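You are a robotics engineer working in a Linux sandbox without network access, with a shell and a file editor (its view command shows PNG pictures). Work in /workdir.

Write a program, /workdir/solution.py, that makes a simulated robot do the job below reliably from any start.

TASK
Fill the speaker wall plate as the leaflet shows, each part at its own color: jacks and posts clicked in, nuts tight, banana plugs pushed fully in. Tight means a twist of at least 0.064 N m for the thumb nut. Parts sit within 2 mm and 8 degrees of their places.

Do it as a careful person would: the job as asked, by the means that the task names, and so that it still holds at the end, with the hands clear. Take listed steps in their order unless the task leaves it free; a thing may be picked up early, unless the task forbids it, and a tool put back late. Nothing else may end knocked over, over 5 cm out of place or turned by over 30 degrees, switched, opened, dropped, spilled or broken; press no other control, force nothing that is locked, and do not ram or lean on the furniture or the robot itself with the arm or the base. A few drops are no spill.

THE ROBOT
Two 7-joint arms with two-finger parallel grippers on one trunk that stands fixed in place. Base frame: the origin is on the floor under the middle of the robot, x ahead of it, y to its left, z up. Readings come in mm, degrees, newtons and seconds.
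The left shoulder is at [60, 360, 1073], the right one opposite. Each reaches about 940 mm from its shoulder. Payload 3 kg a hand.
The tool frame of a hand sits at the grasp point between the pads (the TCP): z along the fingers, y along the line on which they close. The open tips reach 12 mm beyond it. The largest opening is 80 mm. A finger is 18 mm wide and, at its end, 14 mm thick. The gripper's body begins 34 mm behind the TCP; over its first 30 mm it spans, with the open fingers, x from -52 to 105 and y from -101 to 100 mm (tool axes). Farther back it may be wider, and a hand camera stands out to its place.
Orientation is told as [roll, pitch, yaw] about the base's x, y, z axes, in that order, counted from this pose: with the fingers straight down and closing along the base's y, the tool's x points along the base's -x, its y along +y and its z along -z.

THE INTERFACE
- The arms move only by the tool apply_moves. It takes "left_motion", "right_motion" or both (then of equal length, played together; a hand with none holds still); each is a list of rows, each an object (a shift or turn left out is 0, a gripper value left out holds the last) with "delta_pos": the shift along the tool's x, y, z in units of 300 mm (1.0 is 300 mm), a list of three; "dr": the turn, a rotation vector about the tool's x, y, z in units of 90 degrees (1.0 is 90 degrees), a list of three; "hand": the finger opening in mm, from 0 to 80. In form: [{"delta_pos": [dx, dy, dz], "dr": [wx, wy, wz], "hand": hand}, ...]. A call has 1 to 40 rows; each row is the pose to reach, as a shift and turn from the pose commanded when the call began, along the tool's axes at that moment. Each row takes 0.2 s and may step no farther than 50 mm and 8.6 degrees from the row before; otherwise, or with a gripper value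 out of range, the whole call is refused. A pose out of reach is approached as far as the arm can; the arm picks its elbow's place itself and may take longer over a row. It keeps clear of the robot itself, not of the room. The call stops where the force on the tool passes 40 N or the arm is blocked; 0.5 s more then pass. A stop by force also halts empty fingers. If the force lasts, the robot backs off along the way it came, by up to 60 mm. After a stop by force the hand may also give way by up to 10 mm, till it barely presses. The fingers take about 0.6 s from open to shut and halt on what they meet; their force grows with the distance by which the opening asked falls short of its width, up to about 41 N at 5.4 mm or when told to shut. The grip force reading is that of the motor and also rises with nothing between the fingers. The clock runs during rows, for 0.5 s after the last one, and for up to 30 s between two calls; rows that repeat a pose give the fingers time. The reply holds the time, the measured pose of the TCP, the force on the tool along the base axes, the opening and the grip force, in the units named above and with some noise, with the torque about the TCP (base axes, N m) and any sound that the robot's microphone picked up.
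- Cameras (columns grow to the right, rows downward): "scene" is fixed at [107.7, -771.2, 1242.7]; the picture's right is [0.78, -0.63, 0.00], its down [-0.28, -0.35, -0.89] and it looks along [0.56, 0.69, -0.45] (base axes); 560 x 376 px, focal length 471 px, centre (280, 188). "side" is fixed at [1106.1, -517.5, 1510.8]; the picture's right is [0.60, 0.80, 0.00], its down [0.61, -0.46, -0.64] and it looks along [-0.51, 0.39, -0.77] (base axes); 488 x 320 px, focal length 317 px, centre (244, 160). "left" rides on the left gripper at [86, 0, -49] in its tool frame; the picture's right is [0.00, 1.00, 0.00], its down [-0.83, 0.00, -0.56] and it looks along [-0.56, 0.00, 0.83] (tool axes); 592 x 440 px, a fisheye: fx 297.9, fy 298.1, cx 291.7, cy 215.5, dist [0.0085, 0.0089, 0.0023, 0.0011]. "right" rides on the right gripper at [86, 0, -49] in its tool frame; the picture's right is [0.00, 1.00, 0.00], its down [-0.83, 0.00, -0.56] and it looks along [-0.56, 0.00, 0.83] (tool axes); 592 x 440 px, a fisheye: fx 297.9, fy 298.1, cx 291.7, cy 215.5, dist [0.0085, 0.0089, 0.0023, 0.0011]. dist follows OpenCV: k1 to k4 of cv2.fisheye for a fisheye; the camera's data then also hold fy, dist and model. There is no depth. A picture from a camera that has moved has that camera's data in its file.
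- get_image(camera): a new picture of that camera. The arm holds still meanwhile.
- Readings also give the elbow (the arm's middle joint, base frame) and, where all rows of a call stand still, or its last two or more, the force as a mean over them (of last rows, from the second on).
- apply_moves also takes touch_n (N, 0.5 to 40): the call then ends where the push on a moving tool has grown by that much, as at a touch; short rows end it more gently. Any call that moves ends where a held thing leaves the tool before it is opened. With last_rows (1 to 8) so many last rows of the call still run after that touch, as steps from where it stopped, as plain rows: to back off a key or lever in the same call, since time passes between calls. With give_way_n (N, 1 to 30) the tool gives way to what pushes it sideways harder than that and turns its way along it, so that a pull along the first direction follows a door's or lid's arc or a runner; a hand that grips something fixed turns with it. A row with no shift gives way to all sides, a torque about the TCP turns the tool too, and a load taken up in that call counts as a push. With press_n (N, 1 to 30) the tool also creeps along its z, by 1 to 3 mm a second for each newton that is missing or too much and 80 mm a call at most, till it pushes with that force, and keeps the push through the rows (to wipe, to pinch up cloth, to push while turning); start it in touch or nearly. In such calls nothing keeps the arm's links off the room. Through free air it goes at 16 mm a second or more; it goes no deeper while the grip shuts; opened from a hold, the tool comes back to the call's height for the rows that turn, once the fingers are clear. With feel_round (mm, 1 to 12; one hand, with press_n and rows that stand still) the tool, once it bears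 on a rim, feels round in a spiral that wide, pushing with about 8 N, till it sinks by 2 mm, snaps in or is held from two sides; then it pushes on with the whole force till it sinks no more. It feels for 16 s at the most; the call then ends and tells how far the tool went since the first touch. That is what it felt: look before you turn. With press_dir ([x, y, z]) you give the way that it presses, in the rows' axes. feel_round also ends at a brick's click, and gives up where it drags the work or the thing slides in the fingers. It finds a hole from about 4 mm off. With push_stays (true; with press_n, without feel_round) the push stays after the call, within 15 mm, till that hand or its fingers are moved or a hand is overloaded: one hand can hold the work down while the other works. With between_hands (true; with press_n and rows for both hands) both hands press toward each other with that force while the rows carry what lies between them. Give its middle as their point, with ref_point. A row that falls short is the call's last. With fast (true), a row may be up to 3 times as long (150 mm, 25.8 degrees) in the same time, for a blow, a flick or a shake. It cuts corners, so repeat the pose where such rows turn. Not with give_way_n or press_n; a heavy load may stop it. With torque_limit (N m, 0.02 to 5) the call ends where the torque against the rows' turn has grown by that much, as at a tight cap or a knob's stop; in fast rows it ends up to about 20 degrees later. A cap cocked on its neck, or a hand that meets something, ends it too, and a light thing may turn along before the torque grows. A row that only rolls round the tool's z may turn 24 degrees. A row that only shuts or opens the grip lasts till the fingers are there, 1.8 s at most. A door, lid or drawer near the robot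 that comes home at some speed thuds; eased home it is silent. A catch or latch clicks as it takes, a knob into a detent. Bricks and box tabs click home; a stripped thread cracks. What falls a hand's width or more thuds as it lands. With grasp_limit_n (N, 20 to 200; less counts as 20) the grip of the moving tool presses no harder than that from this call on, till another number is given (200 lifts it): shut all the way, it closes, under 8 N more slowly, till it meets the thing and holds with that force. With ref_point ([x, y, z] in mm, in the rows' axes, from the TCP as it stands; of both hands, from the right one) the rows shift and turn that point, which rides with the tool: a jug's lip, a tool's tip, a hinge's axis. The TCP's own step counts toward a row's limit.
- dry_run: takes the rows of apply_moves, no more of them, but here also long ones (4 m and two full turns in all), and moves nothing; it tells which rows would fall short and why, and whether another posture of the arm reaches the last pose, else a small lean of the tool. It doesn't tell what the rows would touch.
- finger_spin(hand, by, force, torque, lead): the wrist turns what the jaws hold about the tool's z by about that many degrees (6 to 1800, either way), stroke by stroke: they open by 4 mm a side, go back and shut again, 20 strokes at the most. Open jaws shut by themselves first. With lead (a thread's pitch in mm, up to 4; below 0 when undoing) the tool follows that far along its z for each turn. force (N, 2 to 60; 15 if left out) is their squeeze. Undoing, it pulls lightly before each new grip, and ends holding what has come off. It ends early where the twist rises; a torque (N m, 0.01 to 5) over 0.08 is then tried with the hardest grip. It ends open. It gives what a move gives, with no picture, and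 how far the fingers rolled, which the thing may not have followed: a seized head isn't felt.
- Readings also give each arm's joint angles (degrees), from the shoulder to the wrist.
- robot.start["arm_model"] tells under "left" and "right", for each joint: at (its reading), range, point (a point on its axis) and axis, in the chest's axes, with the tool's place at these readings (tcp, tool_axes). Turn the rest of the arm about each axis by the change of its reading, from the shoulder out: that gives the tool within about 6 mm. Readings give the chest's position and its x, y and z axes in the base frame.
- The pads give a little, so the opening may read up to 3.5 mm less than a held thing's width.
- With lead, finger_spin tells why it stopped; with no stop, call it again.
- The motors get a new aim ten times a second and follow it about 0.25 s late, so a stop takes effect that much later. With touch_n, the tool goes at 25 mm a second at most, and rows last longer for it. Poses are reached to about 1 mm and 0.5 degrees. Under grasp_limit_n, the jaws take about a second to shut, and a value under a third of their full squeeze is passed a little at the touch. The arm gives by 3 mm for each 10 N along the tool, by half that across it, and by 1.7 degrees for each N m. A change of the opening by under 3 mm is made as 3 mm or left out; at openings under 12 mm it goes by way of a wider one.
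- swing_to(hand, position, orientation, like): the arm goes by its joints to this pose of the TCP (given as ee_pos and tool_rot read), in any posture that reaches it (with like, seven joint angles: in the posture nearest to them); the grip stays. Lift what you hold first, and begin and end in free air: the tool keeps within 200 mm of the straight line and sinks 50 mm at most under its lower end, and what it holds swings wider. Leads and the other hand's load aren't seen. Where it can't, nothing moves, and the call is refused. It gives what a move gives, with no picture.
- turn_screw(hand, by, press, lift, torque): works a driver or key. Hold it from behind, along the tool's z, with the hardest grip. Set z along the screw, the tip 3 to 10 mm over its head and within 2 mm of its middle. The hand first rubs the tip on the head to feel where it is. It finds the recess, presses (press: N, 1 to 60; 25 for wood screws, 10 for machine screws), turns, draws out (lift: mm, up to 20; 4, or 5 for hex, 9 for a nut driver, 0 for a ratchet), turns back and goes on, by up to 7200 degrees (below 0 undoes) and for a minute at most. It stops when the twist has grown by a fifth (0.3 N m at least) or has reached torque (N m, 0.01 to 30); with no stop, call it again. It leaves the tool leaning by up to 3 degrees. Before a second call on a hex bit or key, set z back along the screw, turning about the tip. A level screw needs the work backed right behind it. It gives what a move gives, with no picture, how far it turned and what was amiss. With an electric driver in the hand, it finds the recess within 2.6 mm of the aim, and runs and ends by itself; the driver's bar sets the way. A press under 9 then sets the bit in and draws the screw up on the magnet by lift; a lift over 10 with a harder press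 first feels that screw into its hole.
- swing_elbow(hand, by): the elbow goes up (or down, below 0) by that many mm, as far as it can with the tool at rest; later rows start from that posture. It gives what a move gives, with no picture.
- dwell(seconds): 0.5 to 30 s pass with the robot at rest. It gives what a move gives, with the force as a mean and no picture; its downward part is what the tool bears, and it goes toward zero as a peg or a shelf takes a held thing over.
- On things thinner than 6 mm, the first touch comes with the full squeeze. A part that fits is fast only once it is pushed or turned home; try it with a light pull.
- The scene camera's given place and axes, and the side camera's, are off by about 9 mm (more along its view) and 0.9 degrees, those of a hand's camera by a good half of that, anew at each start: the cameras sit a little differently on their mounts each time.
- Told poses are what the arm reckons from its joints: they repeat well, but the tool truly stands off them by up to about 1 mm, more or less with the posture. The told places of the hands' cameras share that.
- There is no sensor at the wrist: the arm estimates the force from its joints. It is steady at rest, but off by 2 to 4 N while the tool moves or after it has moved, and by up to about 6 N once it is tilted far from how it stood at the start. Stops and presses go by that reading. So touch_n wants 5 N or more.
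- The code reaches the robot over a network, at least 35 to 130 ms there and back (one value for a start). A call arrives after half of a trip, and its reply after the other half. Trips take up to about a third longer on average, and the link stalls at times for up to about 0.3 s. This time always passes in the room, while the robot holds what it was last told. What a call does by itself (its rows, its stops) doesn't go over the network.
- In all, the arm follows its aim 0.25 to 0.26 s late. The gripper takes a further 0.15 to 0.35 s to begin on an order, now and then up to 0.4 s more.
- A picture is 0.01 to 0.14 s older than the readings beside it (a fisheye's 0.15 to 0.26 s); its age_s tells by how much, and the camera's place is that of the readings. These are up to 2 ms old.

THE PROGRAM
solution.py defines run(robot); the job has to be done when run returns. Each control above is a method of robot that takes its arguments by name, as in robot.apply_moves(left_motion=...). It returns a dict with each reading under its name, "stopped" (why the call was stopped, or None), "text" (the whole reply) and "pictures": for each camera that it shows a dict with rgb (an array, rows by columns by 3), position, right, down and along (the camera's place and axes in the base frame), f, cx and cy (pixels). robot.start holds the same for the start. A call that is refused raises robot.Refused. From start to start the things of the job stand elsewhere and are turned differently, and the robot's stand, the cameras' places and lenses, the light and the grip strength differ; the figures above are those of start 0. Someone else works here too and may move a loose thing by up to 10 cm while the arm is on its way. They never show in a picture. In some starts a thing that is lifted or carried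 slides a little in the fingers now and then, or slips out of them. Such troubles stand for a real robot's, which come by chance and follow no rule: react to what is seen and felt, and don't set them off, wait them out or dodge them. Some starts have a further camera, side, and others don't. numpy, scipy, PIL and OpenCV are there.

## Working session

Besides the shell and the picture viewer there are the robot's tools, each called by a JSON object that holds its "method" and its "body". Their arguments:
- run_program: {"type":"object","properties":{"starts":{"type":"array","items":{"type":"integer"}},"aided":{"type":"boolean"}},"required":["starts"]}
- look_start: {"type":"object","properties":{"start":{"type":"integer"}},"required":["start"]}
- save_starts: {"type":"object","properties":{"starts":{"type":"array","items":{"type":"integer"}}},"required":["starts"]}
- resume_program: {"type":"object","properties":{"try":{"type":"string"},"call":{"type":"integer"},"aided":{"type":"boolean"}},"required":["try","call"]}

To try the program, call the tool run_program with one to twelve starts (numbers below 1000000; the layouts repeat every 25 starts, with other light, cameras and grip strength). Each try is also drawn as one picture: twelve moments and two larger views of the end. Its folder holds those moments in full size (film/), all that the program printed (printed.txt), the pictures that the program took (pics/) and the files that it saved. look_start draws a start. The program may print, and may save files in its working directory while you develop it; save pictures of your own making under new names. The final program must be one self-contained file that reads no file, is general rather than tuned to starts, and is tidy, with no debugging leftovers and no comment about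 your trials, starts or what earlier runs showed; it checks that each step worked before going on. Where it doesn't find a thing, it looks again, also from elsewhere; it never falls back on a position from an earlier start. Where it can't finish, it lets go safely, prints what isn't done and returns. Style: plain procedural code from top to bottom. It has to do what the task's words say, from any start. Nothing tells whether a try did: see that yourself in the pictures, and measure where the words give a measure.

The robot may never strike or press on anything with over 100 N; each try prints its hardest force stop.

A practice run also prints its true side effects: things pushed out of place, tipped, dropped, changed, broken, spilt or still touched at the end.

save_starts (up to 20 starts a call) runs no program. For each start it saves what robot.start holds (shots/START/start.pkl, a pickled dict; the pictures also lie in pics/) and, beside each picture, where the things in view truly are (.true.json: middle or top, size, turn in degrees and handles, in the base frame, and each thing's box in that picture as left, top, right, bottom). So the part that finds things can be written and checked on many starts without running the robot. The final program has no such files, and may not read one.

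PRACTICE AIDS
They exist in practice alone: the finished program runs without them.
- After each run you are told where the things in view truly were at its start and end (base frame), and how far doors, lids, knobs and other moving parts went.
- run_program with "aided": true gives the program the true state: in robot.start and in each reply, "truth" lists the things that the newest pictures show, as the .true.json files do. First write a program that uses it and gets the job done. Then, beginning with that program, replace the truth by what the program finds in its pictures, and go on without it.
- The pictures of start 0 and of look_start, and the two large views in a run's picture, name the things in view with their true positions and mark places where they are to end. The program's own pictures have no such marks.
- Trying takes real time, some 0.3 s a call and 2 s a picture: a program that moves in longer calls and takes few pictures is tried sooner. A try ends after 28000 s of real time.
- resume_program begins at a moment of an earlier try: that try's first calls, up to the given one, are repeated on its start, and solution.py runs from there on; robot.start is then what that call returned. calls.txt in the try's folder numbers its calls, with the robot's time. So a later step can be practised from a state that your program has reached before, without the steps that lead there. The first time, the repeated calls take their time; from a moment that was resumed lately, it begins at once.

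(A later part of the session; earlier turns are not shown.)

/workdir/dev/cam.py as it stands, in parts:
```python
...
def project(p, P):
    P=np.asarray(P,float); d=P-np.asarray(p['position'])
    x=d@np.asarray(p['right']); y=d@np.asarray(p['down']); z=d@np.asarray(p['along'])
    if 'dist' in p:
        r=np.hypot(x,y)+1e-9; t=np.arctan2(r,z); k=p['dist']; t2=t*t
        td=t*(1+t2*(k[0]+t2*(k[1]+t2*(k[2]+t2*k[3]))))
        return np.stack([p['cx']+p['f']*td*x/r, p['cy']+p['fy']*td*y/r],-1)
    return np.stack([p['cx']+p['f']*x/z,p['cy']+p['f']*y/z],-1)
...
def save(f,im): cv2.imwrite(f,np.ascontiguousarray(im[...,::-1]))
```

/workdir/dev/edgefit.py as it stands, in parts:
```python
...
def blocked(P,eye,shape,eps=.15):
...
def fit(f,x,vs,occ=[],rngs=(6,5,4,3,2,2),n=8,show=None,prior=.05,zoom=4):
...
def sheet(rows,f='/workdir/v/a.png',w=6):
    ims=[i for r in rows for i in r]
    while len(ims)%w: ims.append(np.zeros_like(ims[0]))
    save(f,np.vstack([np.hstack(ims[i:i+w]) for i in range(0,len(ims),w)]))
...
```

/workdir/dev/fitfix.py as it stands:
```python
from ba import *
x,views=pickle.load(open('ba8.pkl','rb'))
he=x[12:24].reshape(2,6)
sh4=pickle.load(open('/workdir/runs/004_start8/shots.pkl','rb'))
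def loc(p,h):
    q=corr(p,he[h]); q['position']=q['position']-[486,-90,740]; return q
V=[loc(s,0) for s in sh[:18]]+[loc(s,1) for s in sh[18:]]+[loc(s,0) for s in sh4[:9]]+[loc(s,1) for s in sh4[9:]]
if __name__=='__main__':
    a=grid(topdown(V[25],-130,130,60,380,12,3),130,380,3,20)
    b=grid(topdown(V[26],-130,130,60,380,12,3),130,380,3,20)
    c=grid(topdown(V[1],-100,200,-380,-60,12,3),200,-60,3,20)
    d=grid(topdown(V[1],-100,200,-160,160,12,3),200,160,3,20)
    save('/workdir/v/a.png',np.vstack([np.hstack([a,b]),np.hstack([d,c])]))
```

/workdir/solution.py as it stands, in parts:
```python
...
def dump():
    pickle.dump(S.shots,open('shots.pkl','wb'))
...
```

View /workdir/v/a.png

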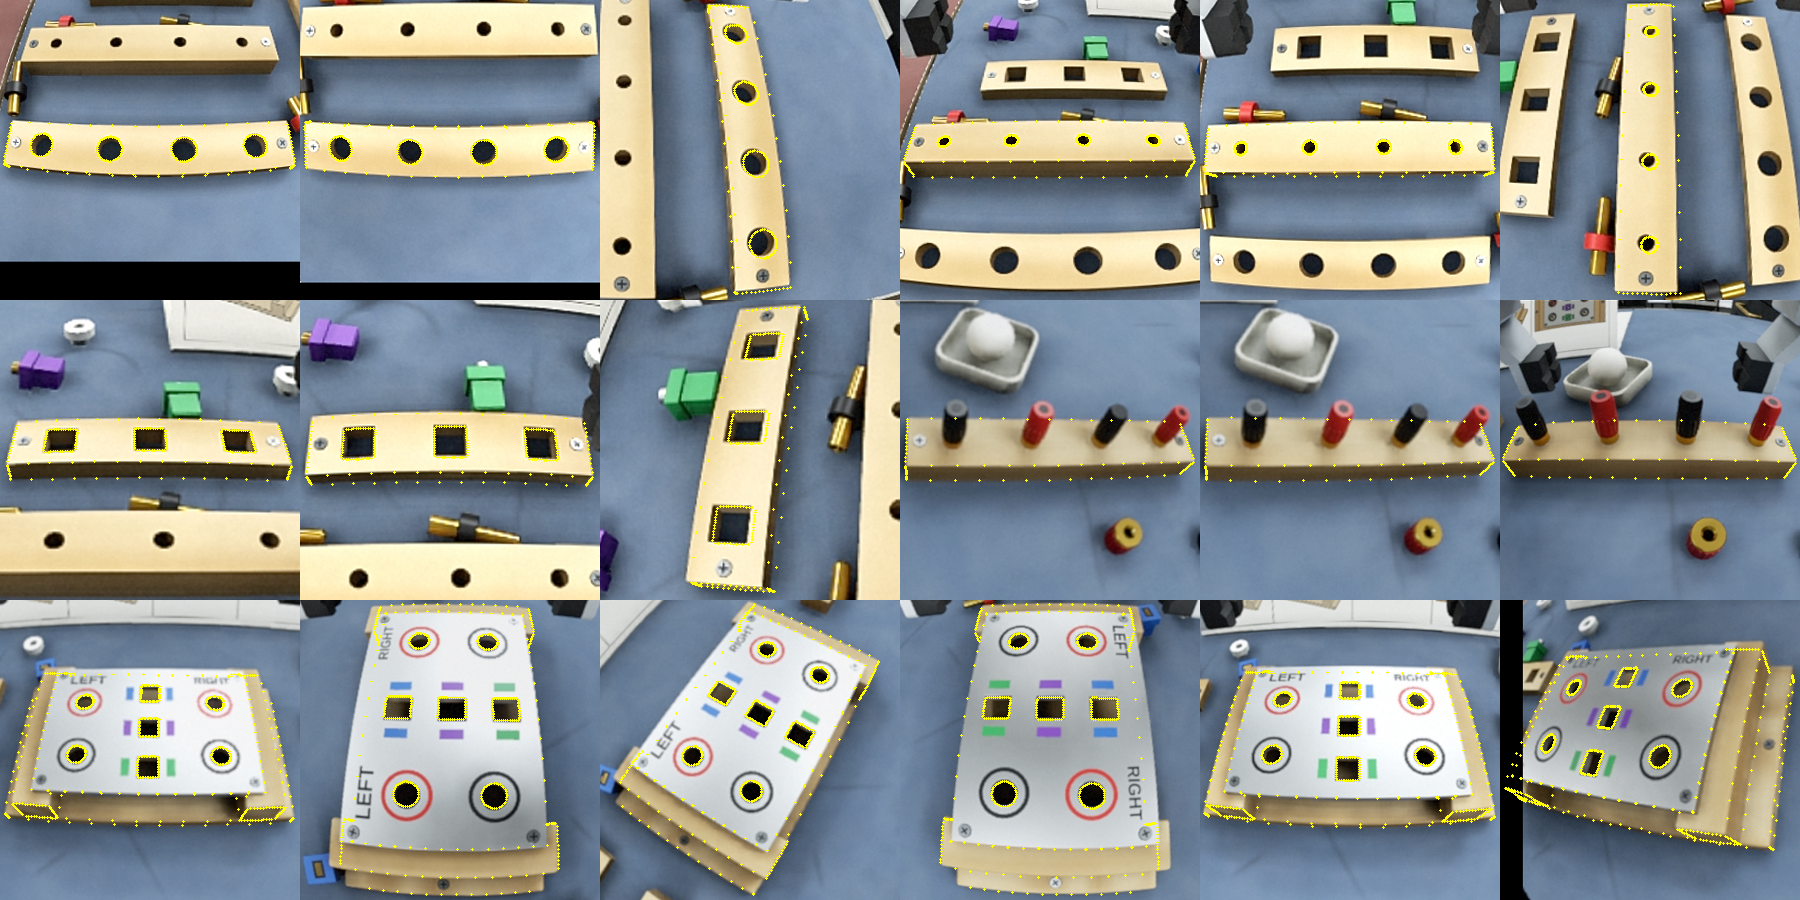

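```bash
cd /workdir/dev; cat > fitparts.py <<'EOF'
from edgefit import *
FIX=[('box',(-86.5,250,4.5),(16,95,4.5)),('box',(-11.5,250,10),(16,95,10)),('box',(62.3,230,6),(18,74,6)),('box',(24,-250,10),(16,95,10)),('box',(0,0,5),(62,115,5)),('box',(0,0,19),(62,98,19)),('box',(0,0,41),(53,81,3.5))]
def E(*a): return Rot.from_euler('xyz',a,degrees=True).as_matrix()
rows=[]
def near(p,k=6):
    o=[]
    for i,v in enumerate(V):
        uv=project(v,np.array(p,float)); d=np.linalg.norm(v['position']-p)
        if 30<uv[0]<560 and 20<uv[1]<285 and not blocked(np.array([p],float),v['position'],FIX)[0]:o.append((d,i))
    return [V[i] for d,i in sorted(o)[:k]]
def lying(yaw,pitch,roll): return E(0,0,yaw)@E(0,90-pitch,0)@E(0,0,roll)
def post(x):
    return [('cyl',(0,0),-x[6],0,x[7]),('cyl',(0,0),0,x[8],x[9]),('cyl',(0,0),x[8],x[10],x[11])],x[:3],lying(x[3],x[4],0)
for p,yaw in(([-72,139,8.5],19),([14,219,8.5],74),([15,317,8.5],86),([-45,350,8.5],190)):
    x,im=fit(post,p+[yaw,0,0,21,3.2,8,8.5,24,4],near(p),FIX);print('post',x);rows.append(im[:3])
def bush(x): return [('cyl',(0,0),0,x[3],x[4]),('cyl',(0,0),x[3],x[5],x[6]),('ring',(0,0),x[5],x[7])],np.array([x[0],x[1],0]),I
for p in([133,133,7],[197,277,7]):
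    x,im=fit(bush,p+[7,6.5,14,10.5,3.7],near(p),FIX);print('bush',x);rows.append(im[:3])
def nut(x): return [('cyl',(0,0),0,x[3],x[4]),('ring',(0,0),x[3],x[5])],np.array([x[0],x[1],0]),I
for p in([-35,-281,8],[-44,-352,8]):
    x,im=fit(nut,p+[17,8.5,3.5],near(p),FIX);print('nut',x);rows.append(im[:3])
def plug(x): return [('cyl',(0,0),20,x[3],x[4]),('cyl',(0,0),x[3],x[5],x[6])],np.array([x[0],x[1],0]),I
for p in([24,-227,40],[24,-273,40]):
    x,im=fit(plug,p+[25,5,52,6.2],near(p),FIX);print('plug',x);rows.append(im[:3])
def jack(x):
    s=[('box',(0,0,-x[6]/2),(x[7],x[8],x[6]/2)),('box',(0,0,x[9]/2),(x[10],x[11],x[9]/2)),('cyl',(0,0),x[9],x[12],x[13])]
    return s,x[:3],lying(x[3],x[4],x[5])
for p,yaw in(([97,211,10],0),([135,291,10],65)):
    x,im=fit(jack,p+[yaw,7,0,20,8,8,8,10,10,14,3],near(p),FIX,rngs=(12,10,8,8,6,5,4,3,2,2));print('jack',x);rows.append(im[:6])
def jack2(x):
    s=[('box',(0,0,x[3]/2),(x[4],x[5],x[3]/2)),('box',(0,0,(x[3]+x[6])/2),(x[7],x[8],(x[6]-x[3])/2))]
    return s,np.array([x[0],x[1],0]),E(0,0,x[2])
p=[79,108,20]
x,im=fit(jack2,p[:2]+[-18,20,8,7.2,28,10.5,9.5],near(p),FIX,rngs=(12,10,8,8,6,5,4,3,2,2));print('jack',x);rows.append(im[:6])
sheet(rows)
EOF
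python3 fitparts.py
```

```text
post [-75.46 139.41   9.45  19.11   0.96  -0.    20.67   2.4    8.41   9.06  22.84   2.88]
post [ 12.41 219.29   6.99  75.03   4.53  -0.    22.33   3.09   8.7    9.    22.4    2.14]
post [ 13.32 314.6    8.87  82.89   2.55  -0.    21.94   3.18   8.37   8.55  22.68   2.72]
post [-43.22 349.81   7.89 189.94  -0.18  -0.    22.18   0.89   8.49   8.69  22.22   1.89]
bush [132.79 133.83   7.     6.11   4.51  13.04  11.25   3.45]
bush [196.04 277.05   7.     6.44   0.77  13.73  11.07   3.36]
nut [ -34.29 -280.74    8.     14.9     8.75    2.59]
nut [ -42.32 -356.66    8.      9.99    9.28    2.55]
plug [  24.42 -226.62   40.     19.94    5.24   50.77    5.6 ]
plug [  24.18 -272.3    40.     26.39    5.04   50.52    5.68]
jack [100.98 209.54   8.64   2.09   5.44  -1.69  20.18   7.31   8.33   0.01   8.37   9.64  16.55  -1.57]
jack [138.28 285.33   6.    87.4   11.87  -1.16   0.08   6.42   7.73  17.89   7.03   8.3   27.78   0.4 ]
jack [ 79.45 104.31   4.37   5.85   5.57   4.27  23.53   7.67   4.77]
```

View /workdir/v/a.png

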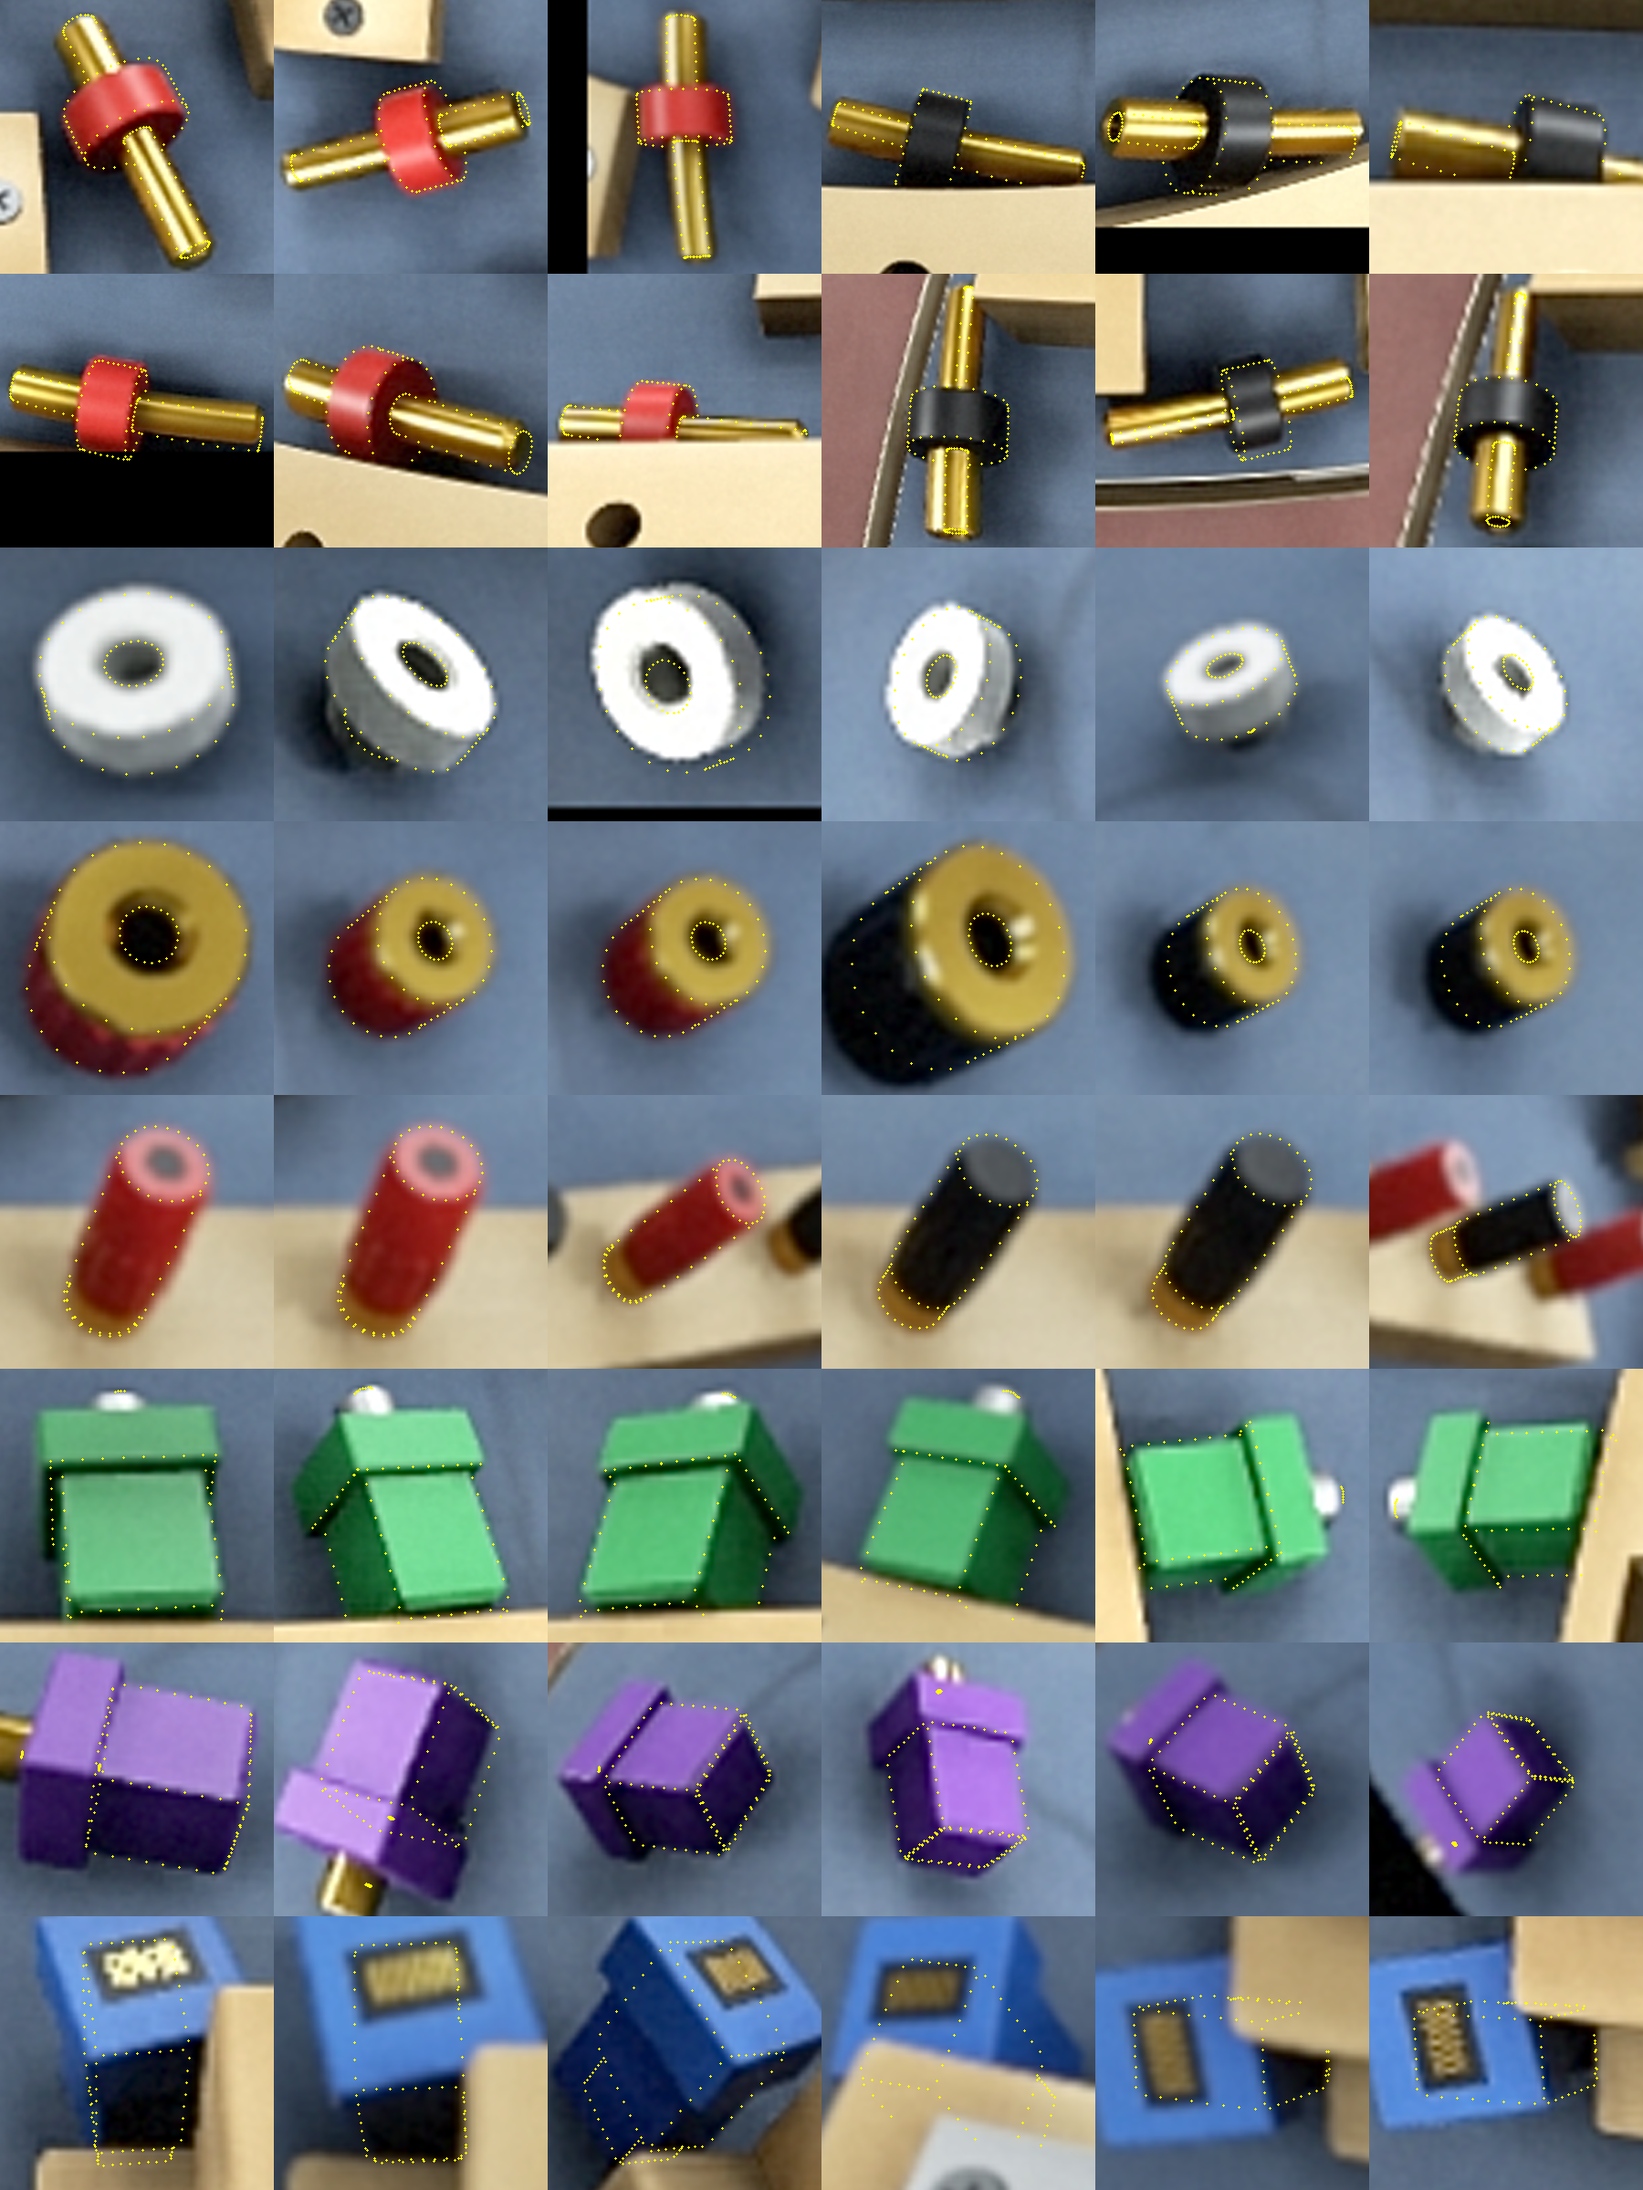

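```bash
cd /workdir; cat > dev/base1.py <<'EOF'
import math, time, pickle
import numpy as np
import cv2
from scipy.spatial.transform import Rotation as Rot
np.set_printoptions(precision=1,suppress=True,linewidth=200)
DOWN=np.diag([-1.,1.,-1.])
class S: pass
def rot(rpy): return Rot.from_euler('xyz',rpy,degrees=True).as_matrix()@DOWN
def pose(h): return np.array(S.r[h+'_ee_pos'],float), rot(S.r[h+'_tool_rot'])
KNOWN=('clock','left_','right_','chest','left joints','right joints')
def log(tag,h,p=None,R=None):
    q,Q=pose(h)
    extra=[l for l in S.r['text'].split('\n') if not l.startswith(KNOWN)]
    e='' if p is None else 'err %s %s'%(q-p,Rot.from_matrix(Q@R.T).as_rotvec(degrees=True))
    print(S.n,tag,h[0],q,e,'F',S.r[h+'_contact_force'],'Tz',S.r[h+'_torque'][2],'o',S.r[h+'_opening'],S.r[h+'_grasp_force'],'t',S.r['clock'],'rt %.0f'%(time.time()-S.t0),extra or '',file=S.f,flush=True)
def rows_to(h,p,R,hand=None,step=45,turn=8,hold=0):
    p0,R0=S.cmd[h]
    d=R0.T@(np.asarray(p,float)-p0); w=Rot.from_matrix(R0.T@R).as_rotvec(degrees=True)
    n=max(1,int(np.ceil(max(np.linalg.norm(d)/step,np.linalg.norm(w)/turn))))
    rows=[]
    for i in list(range(1,n+1))+[n]*hold:
        r={'delta_pos':(d*i/n/300).tolist(),'dr':(w*i/n/90).tolist()}
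        if hand is not None: r['hand']=float(hand)
        rows.append(r)
    return rows
def go(h,p,R=None,hand=None,step=45,turn=8,hold=0,tag='go',**kw):
    R=S.cmd[h][1] if R is None else R; p=np.array(p,float)
    S.r=S.robot.apply_moves(**{h+'_motion':rows_to(h,p,R,hand,step,turn,hold)},**kw); S.n+=1
    S.cmd[h]=(p,R)
    log(tag,h,p,R)
    if S.r['stopped'] or 'press_n' in kw: S.cmd[h]=pose(h)
    return S.r
def rel(h,d,**kw): return go(h,S.cmd[h][0]+d,**kw)
def grip(h,w,**kw): return rel(h,[0,0,0],hand=w,tag='grip',**kw)
def call(name,h,**kw):
    S.r=getattr(S.robot,name)(hand=h,**kw); S.n+=1; log(name,h); S.cmd[h]=pose(h)
def shot(h,name=None):
    r=S.robot.get_image(camera=h); S.n+=1
    p=dict(r['pictures'][h]); p['cam']=h
    p['last']={k:v for k,v in S.r.items() if k not in('pictures','text')}
    S.shots.append(p); pickle.dump(S.shots,open('shots.pkl','wb'))
    return p
def init(robot):
    S.robot=robot; S.r=robot.start; S.shots=[]; S.n=0; S.t0=time.time(); S.f=open('log.txt','w')
    S.cmd={h:pose(h) for h in('left','right')}
def frame(x,z):
    x=np.array(x,float);z=np.array(z,float);return np.stack([x,np.cross(z,x),z],1)
EOF
cat > dev/e3.py <<'EOF'
def run(robot):
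    init(robot); L,R='left','right'; D=rot([0,0,0])
    go(L,[400,300,950],D)
    # bushing -> right far hole (red)
    H=np.array([510,-142,784.5])
    go(R,[327,-96,830],D,hand=34); go(R,[327,-96,759.5],step=20,hold=1); grip(R,0,grasp_limit_n=20)
    rel(R,[0,0,70]); go(R,H+[0,0,30],hold=1); shot(R)
    for off in ([2,0],[0,1.2]):
        go(R,H+[off[0],off[1],23],hold=1); go(R,H+[off[0],off[1],10],step=2,touch_n=6,tag='touch'); rel(R,[0,0,10])
    go(R,H+[0,0,23],hold=1); go(R,H+[0,0,8],step=2,touch_n=6,tag='touch'); grip(R,30); rel(R,[0,0,40],hold=1); shot(R)
    go(R,[400,-250,900],hand=24)
    # red post by the thin end
    a=np.radians(19); ax=np.array([np.cos(a),np.sin(a),0]); o=np.array([410.5,48.4,748.5])
    RA=frame(-ax,[0,0,-1])
    go(L,o-13*ax+[0,0,60],RA,hand=10,hold=1); shot(L); go(L,o-13*ax+[0,0,6],step=5,touch_n=8,hold=1); grip(L,0); rel(L,[0,0,70],hold=1); shot(L)
    s=c=.5**.5
    P=np.array([380,-20,900.]); RA=frame([0,s,-c],[0,-s,-c])
    go(L,P,RA,hold=1)
    up=-RA[:,0]; o=P+RA@[-13,0,6]
    RB=frame(RA[:,2],-up)
    go(R,o+up*60,RB,hold=1); shot(R); shot('scene')
    go(R,o+up*(8.5+12.5),step=5,touch_n=8,hold=1); shot(R); shot(L)
    grip(R,0); grip(L,16); go(L,P-up*40,hold=1); shot(R); shot(L)
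    go(L,[400,300,950],D)
    go(R,H+[0,0,65],D,hold=1); shot(R)
    go(R,H+[0,0,52],hold=1); go(R,H+[0,0,20],step=2,touch_n=8,tag='touch'); shot(R)
    rel(R,[0,0,0],hold=9,press_n=25,tag='press')
    grip(R,26); rel(R,[0,0,40],hold=1); shot(R)
EOF
cat dev/base1.py dev/e3.py > solution.py
```

```text
(no output)
```

{"method": "run_program", "body": {"starts": [8]}}

```text
start 8: the program ran to its end; ended at 65 s after 47 calls; force stops 0; side effects: none; picture: runs/006_start8/film.png
truly, at the start (base frame, mm): insulating bushing middle [619.0, 43.0, 747.0], turned -65.0 degrees; banana plug middle [510.0, -363.0, 767.0], turned -90.0 degrees; insulating bushing middle [683.0, 187.0, 747.0], turned -53.0 degrees; banana plug middle [510.0, -271.0, 767.0], turned -90.0 degrees; insulating bushing middle [327.0, -96.0, 747.0], turned -29.0 degrees; banana plug middle [510.0, -409.0, 767.0], turned -90.0 degrees; insulating bushing middle [288.0, -39.0, 747.0], turned -102.0 degrees; banana plug middle [510.0, -317.0, 767.0], turned -90.0 degrees; binding post middle [500.0, 129.0, 749.0], turned -106.0 degrees; thumb nut middle [317.0, -312.0, 748.0], turned 98.0 degrees; binding post middle [443.0, 260.0, 749.0], turned 10.0 degrees; thumb nut middle [442.0, -442.0, 748.0], turned -67.0 degrees; binding post middle [411.0, 49.0, 749.0], turned -161.0 degrees; thumb nut middle [324.0, -148.0, 748.0], turned -85.0 degrees; binding post middle [501.0, 225.0, 749.0], turned -94.0 degrees; thumb nut middle [451.0, -371.0, 748.0], turned -78.0 degrees
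truly, at the end (base frame, mm): insulating bushing middle [619.0, 43.0, 747.0], turned -65.0 degrees; banana plug middle [510.0, -363.0, 767.0], turned -90.0 degrees; insulating bushing middle [683.0, 187.0, 747.0], turned -53.0 degrees; banana plug middle [510.0, -271.0, 767.0], turned -90.0 degrees; insulating bushing middle [510.0, -143.0, 786.0], turned -30.0 degrees; banana plug middle [510.0, -409.0, 767.0], turned -90.0 degrees; insulating bushing middle [288.0, -39.0, 747.0], turned -102.0 degrees; banana plug middle [510.0, -317.0, 767.0], turned -90.0 degrees; binding post middle [500.0, 129.0, 749.0], turned -106.0 degrees; thumb nut middle [317.0, -312.0, 748.0], turned 98.0 degrees; binding post middle [443.0, 260.0, 749.0], turned 10.0 degrees; thumb nut middle [442.0, -442.0, 748.0], turned -67.0 degrees; binding post middle [411.0, 55.0, 749.0], turned 102.0 degrees; thumb nut middle [324.0, -148.0, 748.0], turned -85.0 degrees; binding post middle [501.0, 225.0, 749.0], turned -94.0 degrees; thumb nut middle [451.0, -371.0, 748.0], turned -78.0 degrees
```

```bash
cd /workdir; cat > dev/vs.py <<'EOF'
import sys; sys.path.insert(0,'/workdir/dev')
from cam import *
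import glob
d=sorted(glob.glob('/workdir/runs/*'))[-1] if len(sys.argv)<2 or sys.argv[1]=='-' else sys.argv[1]
sh=pickle.load(open(d+'/shots.pkl','rb'))
ims=[]
for s in sh:
    im=s['rgb']
    im=np.rot90(im,2)[10:250,146:446] if 'dist' in s else cv2.resize(im,(357,240))[:,28:328]
    ims.append(cv2.resize((255*(im/255.)**.8).astype(np.uint8),None,fx=1.5,fy=1.5,interpolation=cv2.INTER_CUBIC))
while len(ims)%4: ims.append(ims[0]*0)
save('/workdir/v/a.png',np.vstack([np.hstack(ims[i:i+4]) for i in range(0,len(ims),4)]))
print(open(d+'/log.txt').read())
EOF
python3 dev/vs.py
```

```text
1 go l [399.3 300.5 949.7] err [-0.7  0.5 -0.3] [-0.1 -0.2 -0. ] F [3.1, 0.3, 1.4] Tz 0.18 o 80.0 0.0 t 1.6 rt 2 
2 go r [326.5 -96.1 829.8] err [-0.5 -0.1 -0.2] [-0.2  0.1 -0.1] F [-0.3, 0.8, 0.2] Tz 0.04 o 33.8 0.0 t 3.9 rt 4 
3 go r [326.7 -96.9 759.2] err [-0.3 -0.9 -0.3] [-0.1  0.2  0. ] F [-0.5, 0.3, 0.3] Tz 0.07 o 33.8 0.1 t 5.5 rt 6 
4 grip r [326.7 -96.9 759.4] err [-0.3 -0.9 -0.1] [-0.1  0.1  0. ] F [-0.4, -0.1, 2.1] Tz 0.11 o 20.9 19.5 t 7.2 rt 9 
5 go r [327.2 -96.5 828.4] err [ 0.2 -0.5 -1.1] [-0.1  0.2 -0.1] F [-0.7, 1.1, -0.3] Tz 0.12 o 20.9 19.9 t 8.2 rt 11 
6 go r [ 510.7 -142.9  814.3] err [ 0.7 -0.9 -0.2] [-0.1  0.1  0. ] F [-1.6, 0.5, 0.3] Tz 0.07 o 20.9 19.2 t 10.1 rt 16 
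8 go r [ 511.8 -141.8  808. ] err [-0.2  0.2  0.5] [-0.1  0.1  0. ] F [-2.1, 0.1, 0.5] Tz 0.17 o 20.9 19.1 t 11.3 rt 20 
9 touch r [ 512.1 -141.9  804.3] err [0.1 0.1 9.8] [-0.1  0.1  0. ] F [-1.6, 0.1, 0.7] Tz 0.11 o 20.9 19.5 t 12.7 rt 24 ["stopped in row 4 (right hand): the force on the tool changed by as much as was asked; the commanded pose now lies on the row's line, as far along as the tool got"]
10 go r [ 511.9 -142.3  813.6] err [-0.2 -0.4 -0.7] [ 0.   0.1 -0. ] F [-1.3, 0.3, -1.9] Tz 0.12 o 20.9 19.9 t 13.5 rt 25 
11 go r [ 509.9 -140.8  807.3] err [-0.1  0.  -0.2] [0. 0. 0.] F [-0.8, -0.8, 1.3] Tz 0.15 o 20.9 19.2 t 14.6 rt 27 
12 touch r [ 510.1 -141.1  803.5] err [ 0.1 -0.3  9. ] [0. 0. 0.] F [-1.2, -0.4, 2.2] Tz 0.17 o 20.9 19.1 t 16.2 rt 31 ["stopped in row 5 (right hand): the force on the tool changed by as much as was asked; the commanded pose now lies on the row's line, as far along as the tool got"]
13 go r [ 510.1 -141.5  813.5] err [ 0.  -0.4  0. ] [ 0.   0.1 -0. ] F [-1.1, 0.0, -0.7] Tz 0.07 o 20.9 19.5 t 17.0 rt 33 
14 go r [ 509.9 -141.6  807.7] err [-0.1  0.4  0.2] [0. 0. 0.] F [-1.1, 0.0, 1.3] Tz 0.17 o 20.9 20.0 t 18.1 rt 36 
15 touch r [ 510.2 -142.2  797.8] err [ 0.2 -0.2  5.3] [ 0.   0.1 -0. ] F [-1.3, -0.3, 2.1] Tz 0.13 o 20.9 19.1 t 20.1 rt 41 ["stopped in row 7 (right hand): the force on the tool changed by as much as was asked; the commanded pose now lies on the row's line, as far along as the tool got"]
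16 grip r [ 510.1 -142.2  797.8] err [-0.1  0.   0. ] [0. 0. 0.] F [-1.2, -0.1, 2.0] Tz 0.13 o 29.9 0.1 t 21.4 rt 43 
17 go r [ 510.2 -142.2  837.8] err [0. 0. 0.] [-0.  -0.1  0. ] F [-0.3, 0.3, -0.4] Tz 0.04 o 29.9 0.1 t 22.4 rt 44 
19 go r [ 399.4 -249.8  899.2] err [-0.6  0.2 -0.8] [ 0.2 -0.2 -0. ] F [0.6, 2.5, 0.4] Tz 0.14 o 23.9 0.1 t 24.2 rt 48 
20 go l [397.6  43.8 808.3] err [-0.6 -0.4 -0.2] [ 0.3 -0.1  0. ] F [1.2, 1.0, 0.3] Tz -0.03 o 10.0 0.0 t 26.5 rt 50 
22 go l [397.6  43.5 761.9] err [-0.6 -0.7  7.4] [ 0.3 -0.1 -0.1] F [2.4, -0.2, 0.2] Tz 0.01 o 10.0 0.0 t 29.5 rt 54 ["stopped in row 11 (left hand): the force on the tool changed by as much as was asked; the commanded pose now lies on the row's line, as far along as the tool got"]
23 grip l [397.6  43.7 764.4] err [0.  0.2 2.5] [-0.2 -0.2 -0.1] F [-0.5, -1.1, 7.8] Tz 0.07 o 0.0 25.7 t 30.8 rt 56 
24 go l [397.6  44.4 831.7] err [ 0.   0.9 -0.2] [-0.1 -0.1  0.1] F [2.3, -0.6, -1.0] Tz 0.02 o 0.0 26.0 t 32.0 rt 57 
26 go l [380.7 -18.8 900.1] err [0.7 1.2 0.1] [-0.2 -0.1 -0.1] F [1.2, -2.1, -0.9] Tz -0.21 o 0.0 25.9 t 36.0 rt 62 
27 go r [378.8 -75.4 946.8] err [-1.2  0.5 -0.6] [ 0.1 -0.4 -0.1] F [-1.7, 0.0, 0.4] Tz -0.08 o 23.9 0.0 t 39.5 rt 66 
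30 go r [378.7 -48.  919.5] err [-1.3  0.3 -0.3] [ 0.1 -0.4 -0.2] F [-1.3, 0.3, 2.1] Tz -0.03 o 23.9 0.0 t 42.2 rt 71 
33 grip r [378.7 -48.1 919.5] err [-1.3  0.2 -0.3] [ 0.1 -0.4 -0.3] F [-1.4, 0.5, 2.1] Tz -0.04 o 0.0 7.7 t 44.3 rt 76 
34 grip l [380.7 -18.7 899.8] err [ 0.7  1.3 -0.2] [-0.2  0.   0. ] F [-0.4, -0.5, -0.5] Tz -0.1 o 15.9 0.1 t 45.6 rt 77 
35 go l [380.4  10.  871.4] err [ 0.4  1.7 -0.3] [-0.2 -0.1  0.1] F [0.4, -1.6, 0.5] Tz -0.18 o 15.9 0.2 t 46.6 rt 79 
38 go l [399.  301.5 948.9] err [-1.   1.5 -1.1] [-0.1  0.1  0. ] F [1.9, -0.1, -0.1] Tz 0.06 o 15.9 0.1 t 50.9 rt 85 
39 go r [ 509.2 -142.2  850. ] err [-0.8 -0.2  0.5] [ 0.1 -0.3 -0.2] F [0.4, 1.1, 0.0] Tz -0.04 o 0.0 8.3 t 54.3 rt 89 
41 go r [ 509.1 -142.2  836.4] err [-0.9 -0.2 -0.1] [ 0.1 -0.4 -0.1] F [-0.9, 1.1, 1.0] Tz 0.08 o 0.0 7.7 t 55.5 rt 92 
42 touch r [ 509.5 -141.1  805.3] err [-0.5  0.9  0.8] [ 0.1 -0.4 -0.1] F [-1.4, 0.4, 3.3] Tz 0.15 o 0.0 7.8 t 59.4 rt 96 
44 press r [ 509.5 -141.1  805.2] err [-0.5  0.9  0.7] [ 0.2 -0.3 -0.2] F [-6.4, 0.2, 22.9] Tz 0.14 o 0.0 7.9 t 62.1 rt 104 
45 grip r [ 509.4 -141.3  805.2] err [-0.1 -0.2  0. ] [-0.1  0.   0.1] F [-0.8, 0.9, 1.0] Tz 0.06 o 26.0 0.0 t 63.9 rt 106 
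46 go r [ 509.3 -141.7  836.4] err [-0.2 -0.6 -8.8] [-0.1  0.   0.1] F [-1.5, 0.9, -0.4] Tz 0.07 o 26.0 0.1 t 65.1 rt 107 
```

View /workdir/v/a.png

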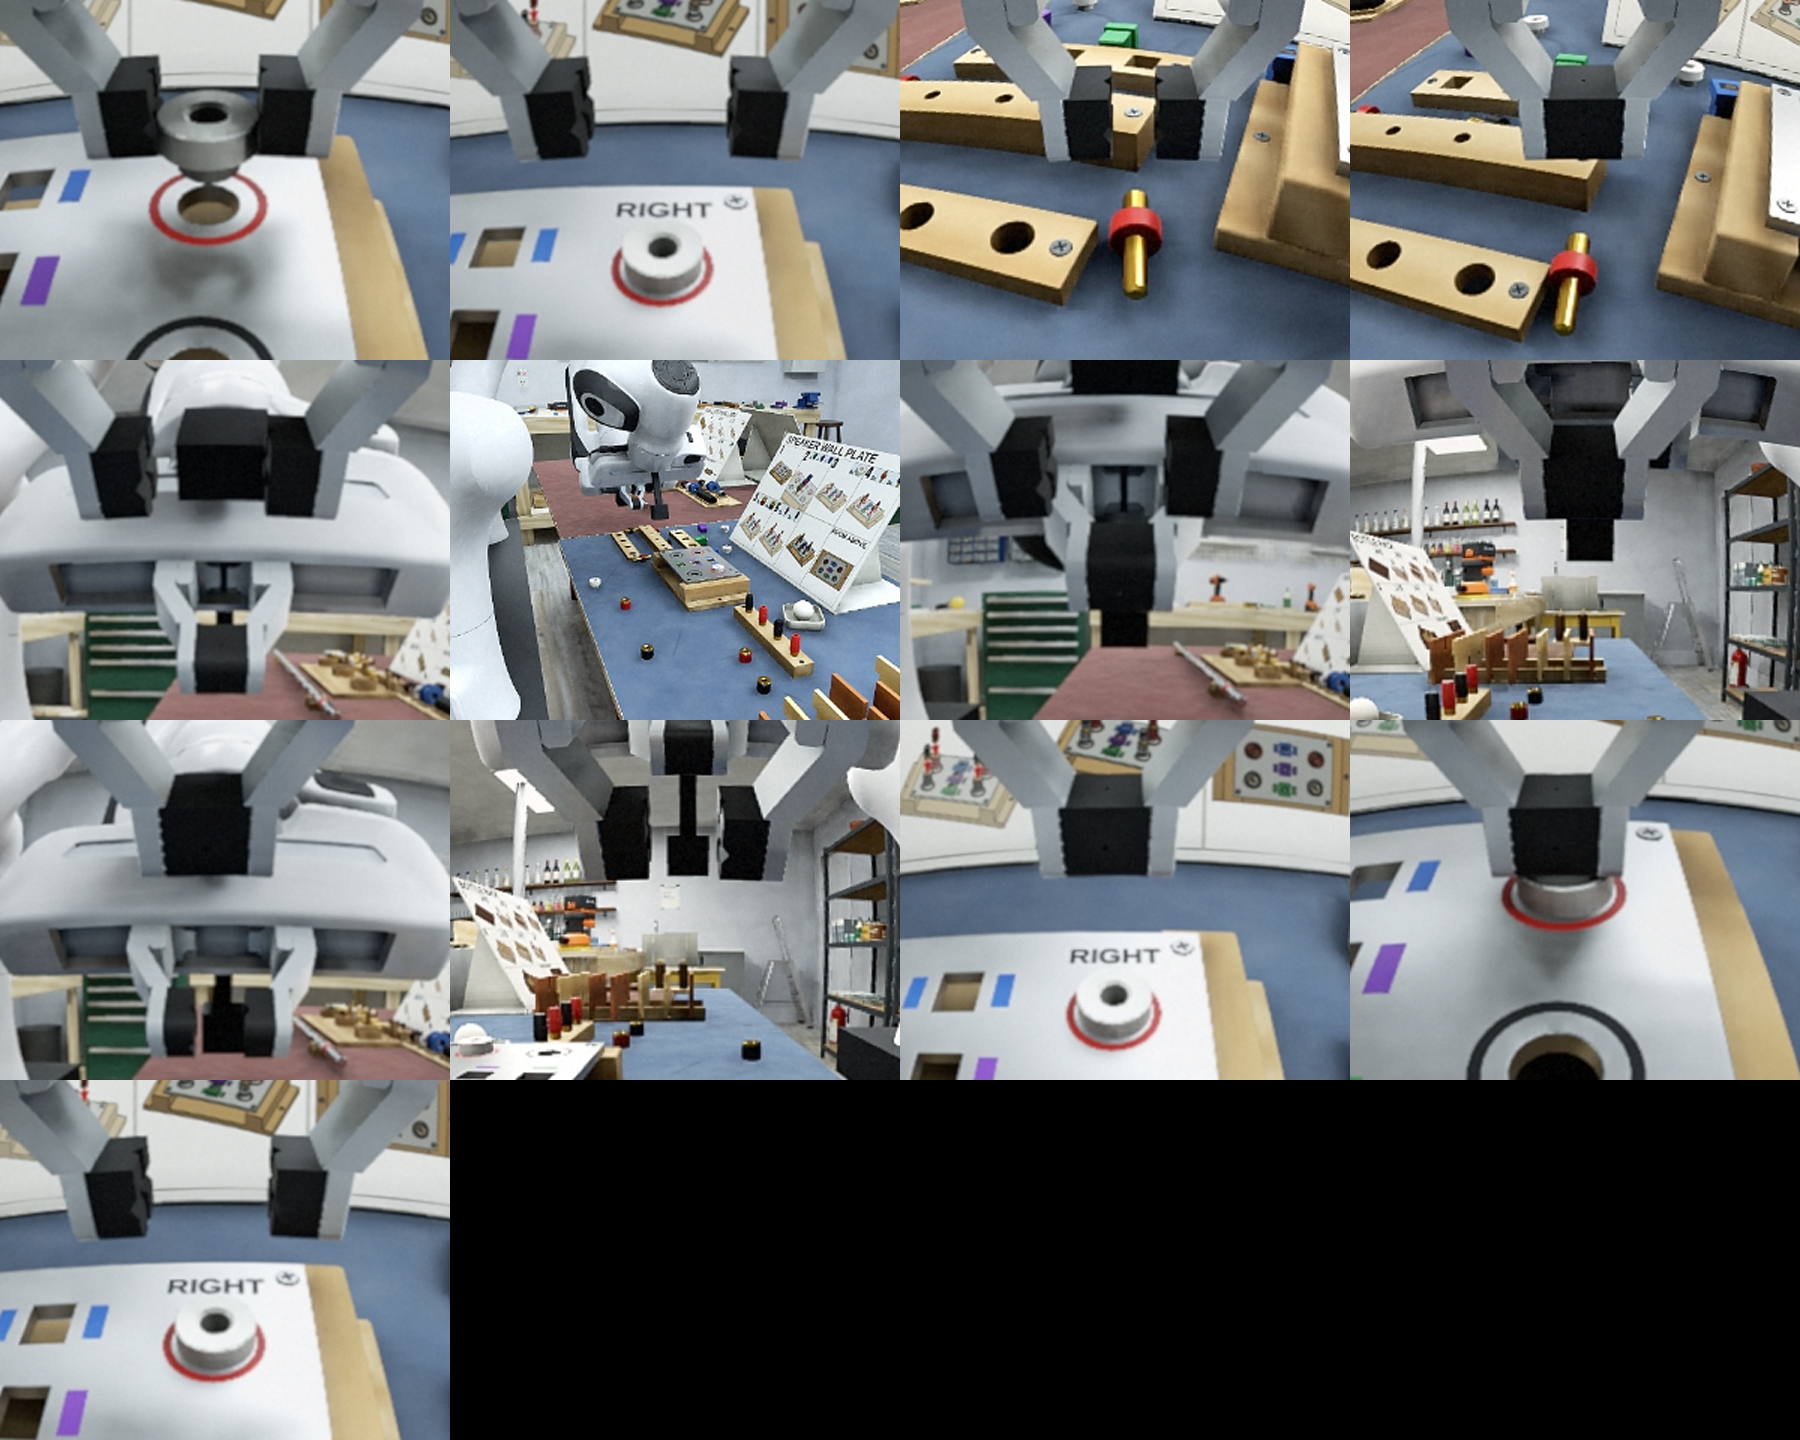

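```bash
cd /workdir; cat >> dev/base1.py <<'EOF'
def fine(h,p,R=None,n=3,**kw):
    R=S.cmd[h][1] if R is None else R; p=np.array(p,float)
    go(h,p,R,**kw)
    for _ in range(n):
        q,Q=pose(h)
        if np.linalg.norm(q-p)<.25:break
        S.cmd[h]=(q,Q); go(h,p,R,tag=' fine')
    S.cmd[h]=pose(h)[0],R
EOF
cat > dev/e4.py <<'EOF'
def run(robot):
    init(robot); L,R='left','right'; D=rot([0,0,0])
    go(L,[400,300,950],D)
    H=np.array([510,-142,784.5])
    go(R,[327,-96,830],D,hand=34); fine(R,[327,-96,759.5],step=20,hold=1); grip(R,0,grasp_limit_n=20)
    rel(R,[0,0,70]); go(R,H+[0,0,30],hold=1)
    fine(R,H+[0,0,23],hold=1); go(R,H+[0,0,8],step=2,touch_n=6,tag='touch'); grip(R,30); rel(R,[0,0,40],hold=1)
    go(R,[400,-250,900],hand=24)
    a=np.radians(19); ax=np.array([np.cos(a),np.sin(a),0]); o=np.array([410.5,49.4,748.5])
    RA=frame(-ax,[0,0,-1])
    fine(L,o-13*ax+[0,0,30],RA,hand=12,hold=1); go(L,o-13*ax+[0,0,6],step=5,touch_n=8,hold=1); grip(L,0); rel(L,[0,0,70],hold=1); shot(L)
    s=c=.5**.5
    P=np.array([380,-20,900.]); RA=frame([0,s,-c],[0,-s,-c])
    fine(L,P,RA,hold=1)
    up=-RA[:,0]; o=P+RA@[-13,0,6]
    RB=frame(RA[:,2],-up)
    fine(R,o+up*40,RB,hold=1); shot(R)
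    go(R,o+up*(8.5+12.5),step=5,touch_n=8,hold=1); shot(R); shot(L)
    grip(R,0,grasp_limit_n=200); grip(L,16); go(L,P-up*40,hold=1); shot(R); shot(L)
    go(L,[400,300,950],D)
    go(R,H+[0,0,65],D,hold=1); shot(R)
    fine(R,H+[0,0,55],hold=1); go(R,H+[0,0,20],step=2,touch_n=8,tag='touch'); shot(R)
    rel(R,[0,0,0],hold=9,press_n=25,tag='press')
    grip(R,26); rel(R,[0,0,5],hold=1); rel(R,[0,0,35],hold=1); shot(R)
    # nut
    N=np.array([451,-371,740.])
    go(R,N+[0,0,110],D,hand=30); fine(R,N+[0,0,35]); go(R,N+[0,0,18],step=5); grip(R,0,grasp_limit_n=20); rel(R,[0,0,90]); go(R,H+[0,0,65],hold=1); shot(R)
    fine(R,H+[0,0,53]); go(R,H+[0,0,30],step=2,touch_n=6,tag='touch'); shot(R)
    call('finger_spin',R,by=1080,force=15,torque=.08,lead=1.0); shot(R)
    call('finger_spin',R,by=1080,force=15,torque=.08,lead=1.0)
    rel(R,[0,0,30],hold=1); shot(R)
EOF
cat dev/base1.py dev/e4.py > solution.py
```

```text
(no output)
```

{"method": "run_program", "body": {"starts": [8]}}

```text
start 8: the program ran to its end; ended at 202 s after 67 calls; force stops 0; side effects: none; picture: runs/007_start8/film.png
truly, at the start (base frame, mm): insulating bushing middle [619.0, 43.0, 747.0], turned -65.0 degrees; banana plug middle [510.0, -363.0, 767.0], turned -90.0 degrees; insulating bushing middle [683.0, 187.0, 747.0], turned -53.0 degrees; banana plug middle [510.0, -271.0, 767.0], turned -90.0 degrees; insulating bushing middle [327.0, -96.0, 747.0], turned -29.0 degrees; banana plug middle [510.0, -409.0, 767.0], turned -90.0 degrees; insulating bushing middle [288.0, -39.0, 747.0], turned -102.0 degrees; banana plug middle [510.0, -317.0, 767.0], turned -90.0 degrees; binding post middle [500.0, 129.0, 749.0], turned -106.0 degrees; thumb nut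 middle [317.0, -312.0, 748.0], turned 98.0 degrees; binding post middle [443.0, 260.0, 749.0], turned 10.0 degrees; thumb nut middle [442.0, -442.0, 748.0], turned -67.0 degrees; binding post middle [411.0, 49.0, 749.0], turned -161.0 degrees; thumb nut middle [324.0, -148.0, 748.0], turned -85.0 degrees; binding post middle [501.0, 225.0, 749.0], turned -94.0 degrees; thumb nut middle [451.0, -371.0, 748.0], turned -78.0 degrees
truly, at the end (base frame, mm): insulating bushing middle [619.0, 43.0, 747.0], turned -65.0 degrees; banana plug middle [510.0, -363.0, 767.0], turned -90.0 degrees; insulating bushing middle [683.0, 187.0, 747.0], turned -53.0 degrees; banana plug middle [510.0, -271.0, 767.0], turned -90.0 degrees; insulating bushing middle [510.0, -142.0, 786.0], turned -67.0 degrees; banana plug middle [510.0, -409.0, 767.0], turned -90.0 degrees; insulating bushing middle [288.0, -39.0, 747.0], turned -102.0 degrees; banana plug middle [510.0, -317.0, 767.0], turned -90.0 degrees; binding post middle [500.0, 129.0, 749.0], turned -106.0 degrees; thumb nut middle [317.0, -312.0, 748.0], turned 98.0 degrees; binding post middle [443.0, 260.0, 749.0], turned 10.0 degrees; thumb nut middle [442.0, -442.0, 748.0], turned -67.0 degrees; binding post middle [322.0, 31.0, 749.0], turned 108.0 degrees; thumb nut middle [324.0, -148.0, 748.0], turned -85.0 degrees; binding post middle [501.0, 225.0, 749.0], turned -94.0 degrees; thumb nut middle [509.0, -144.0, 801.0], turned 169.0 degrees
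```

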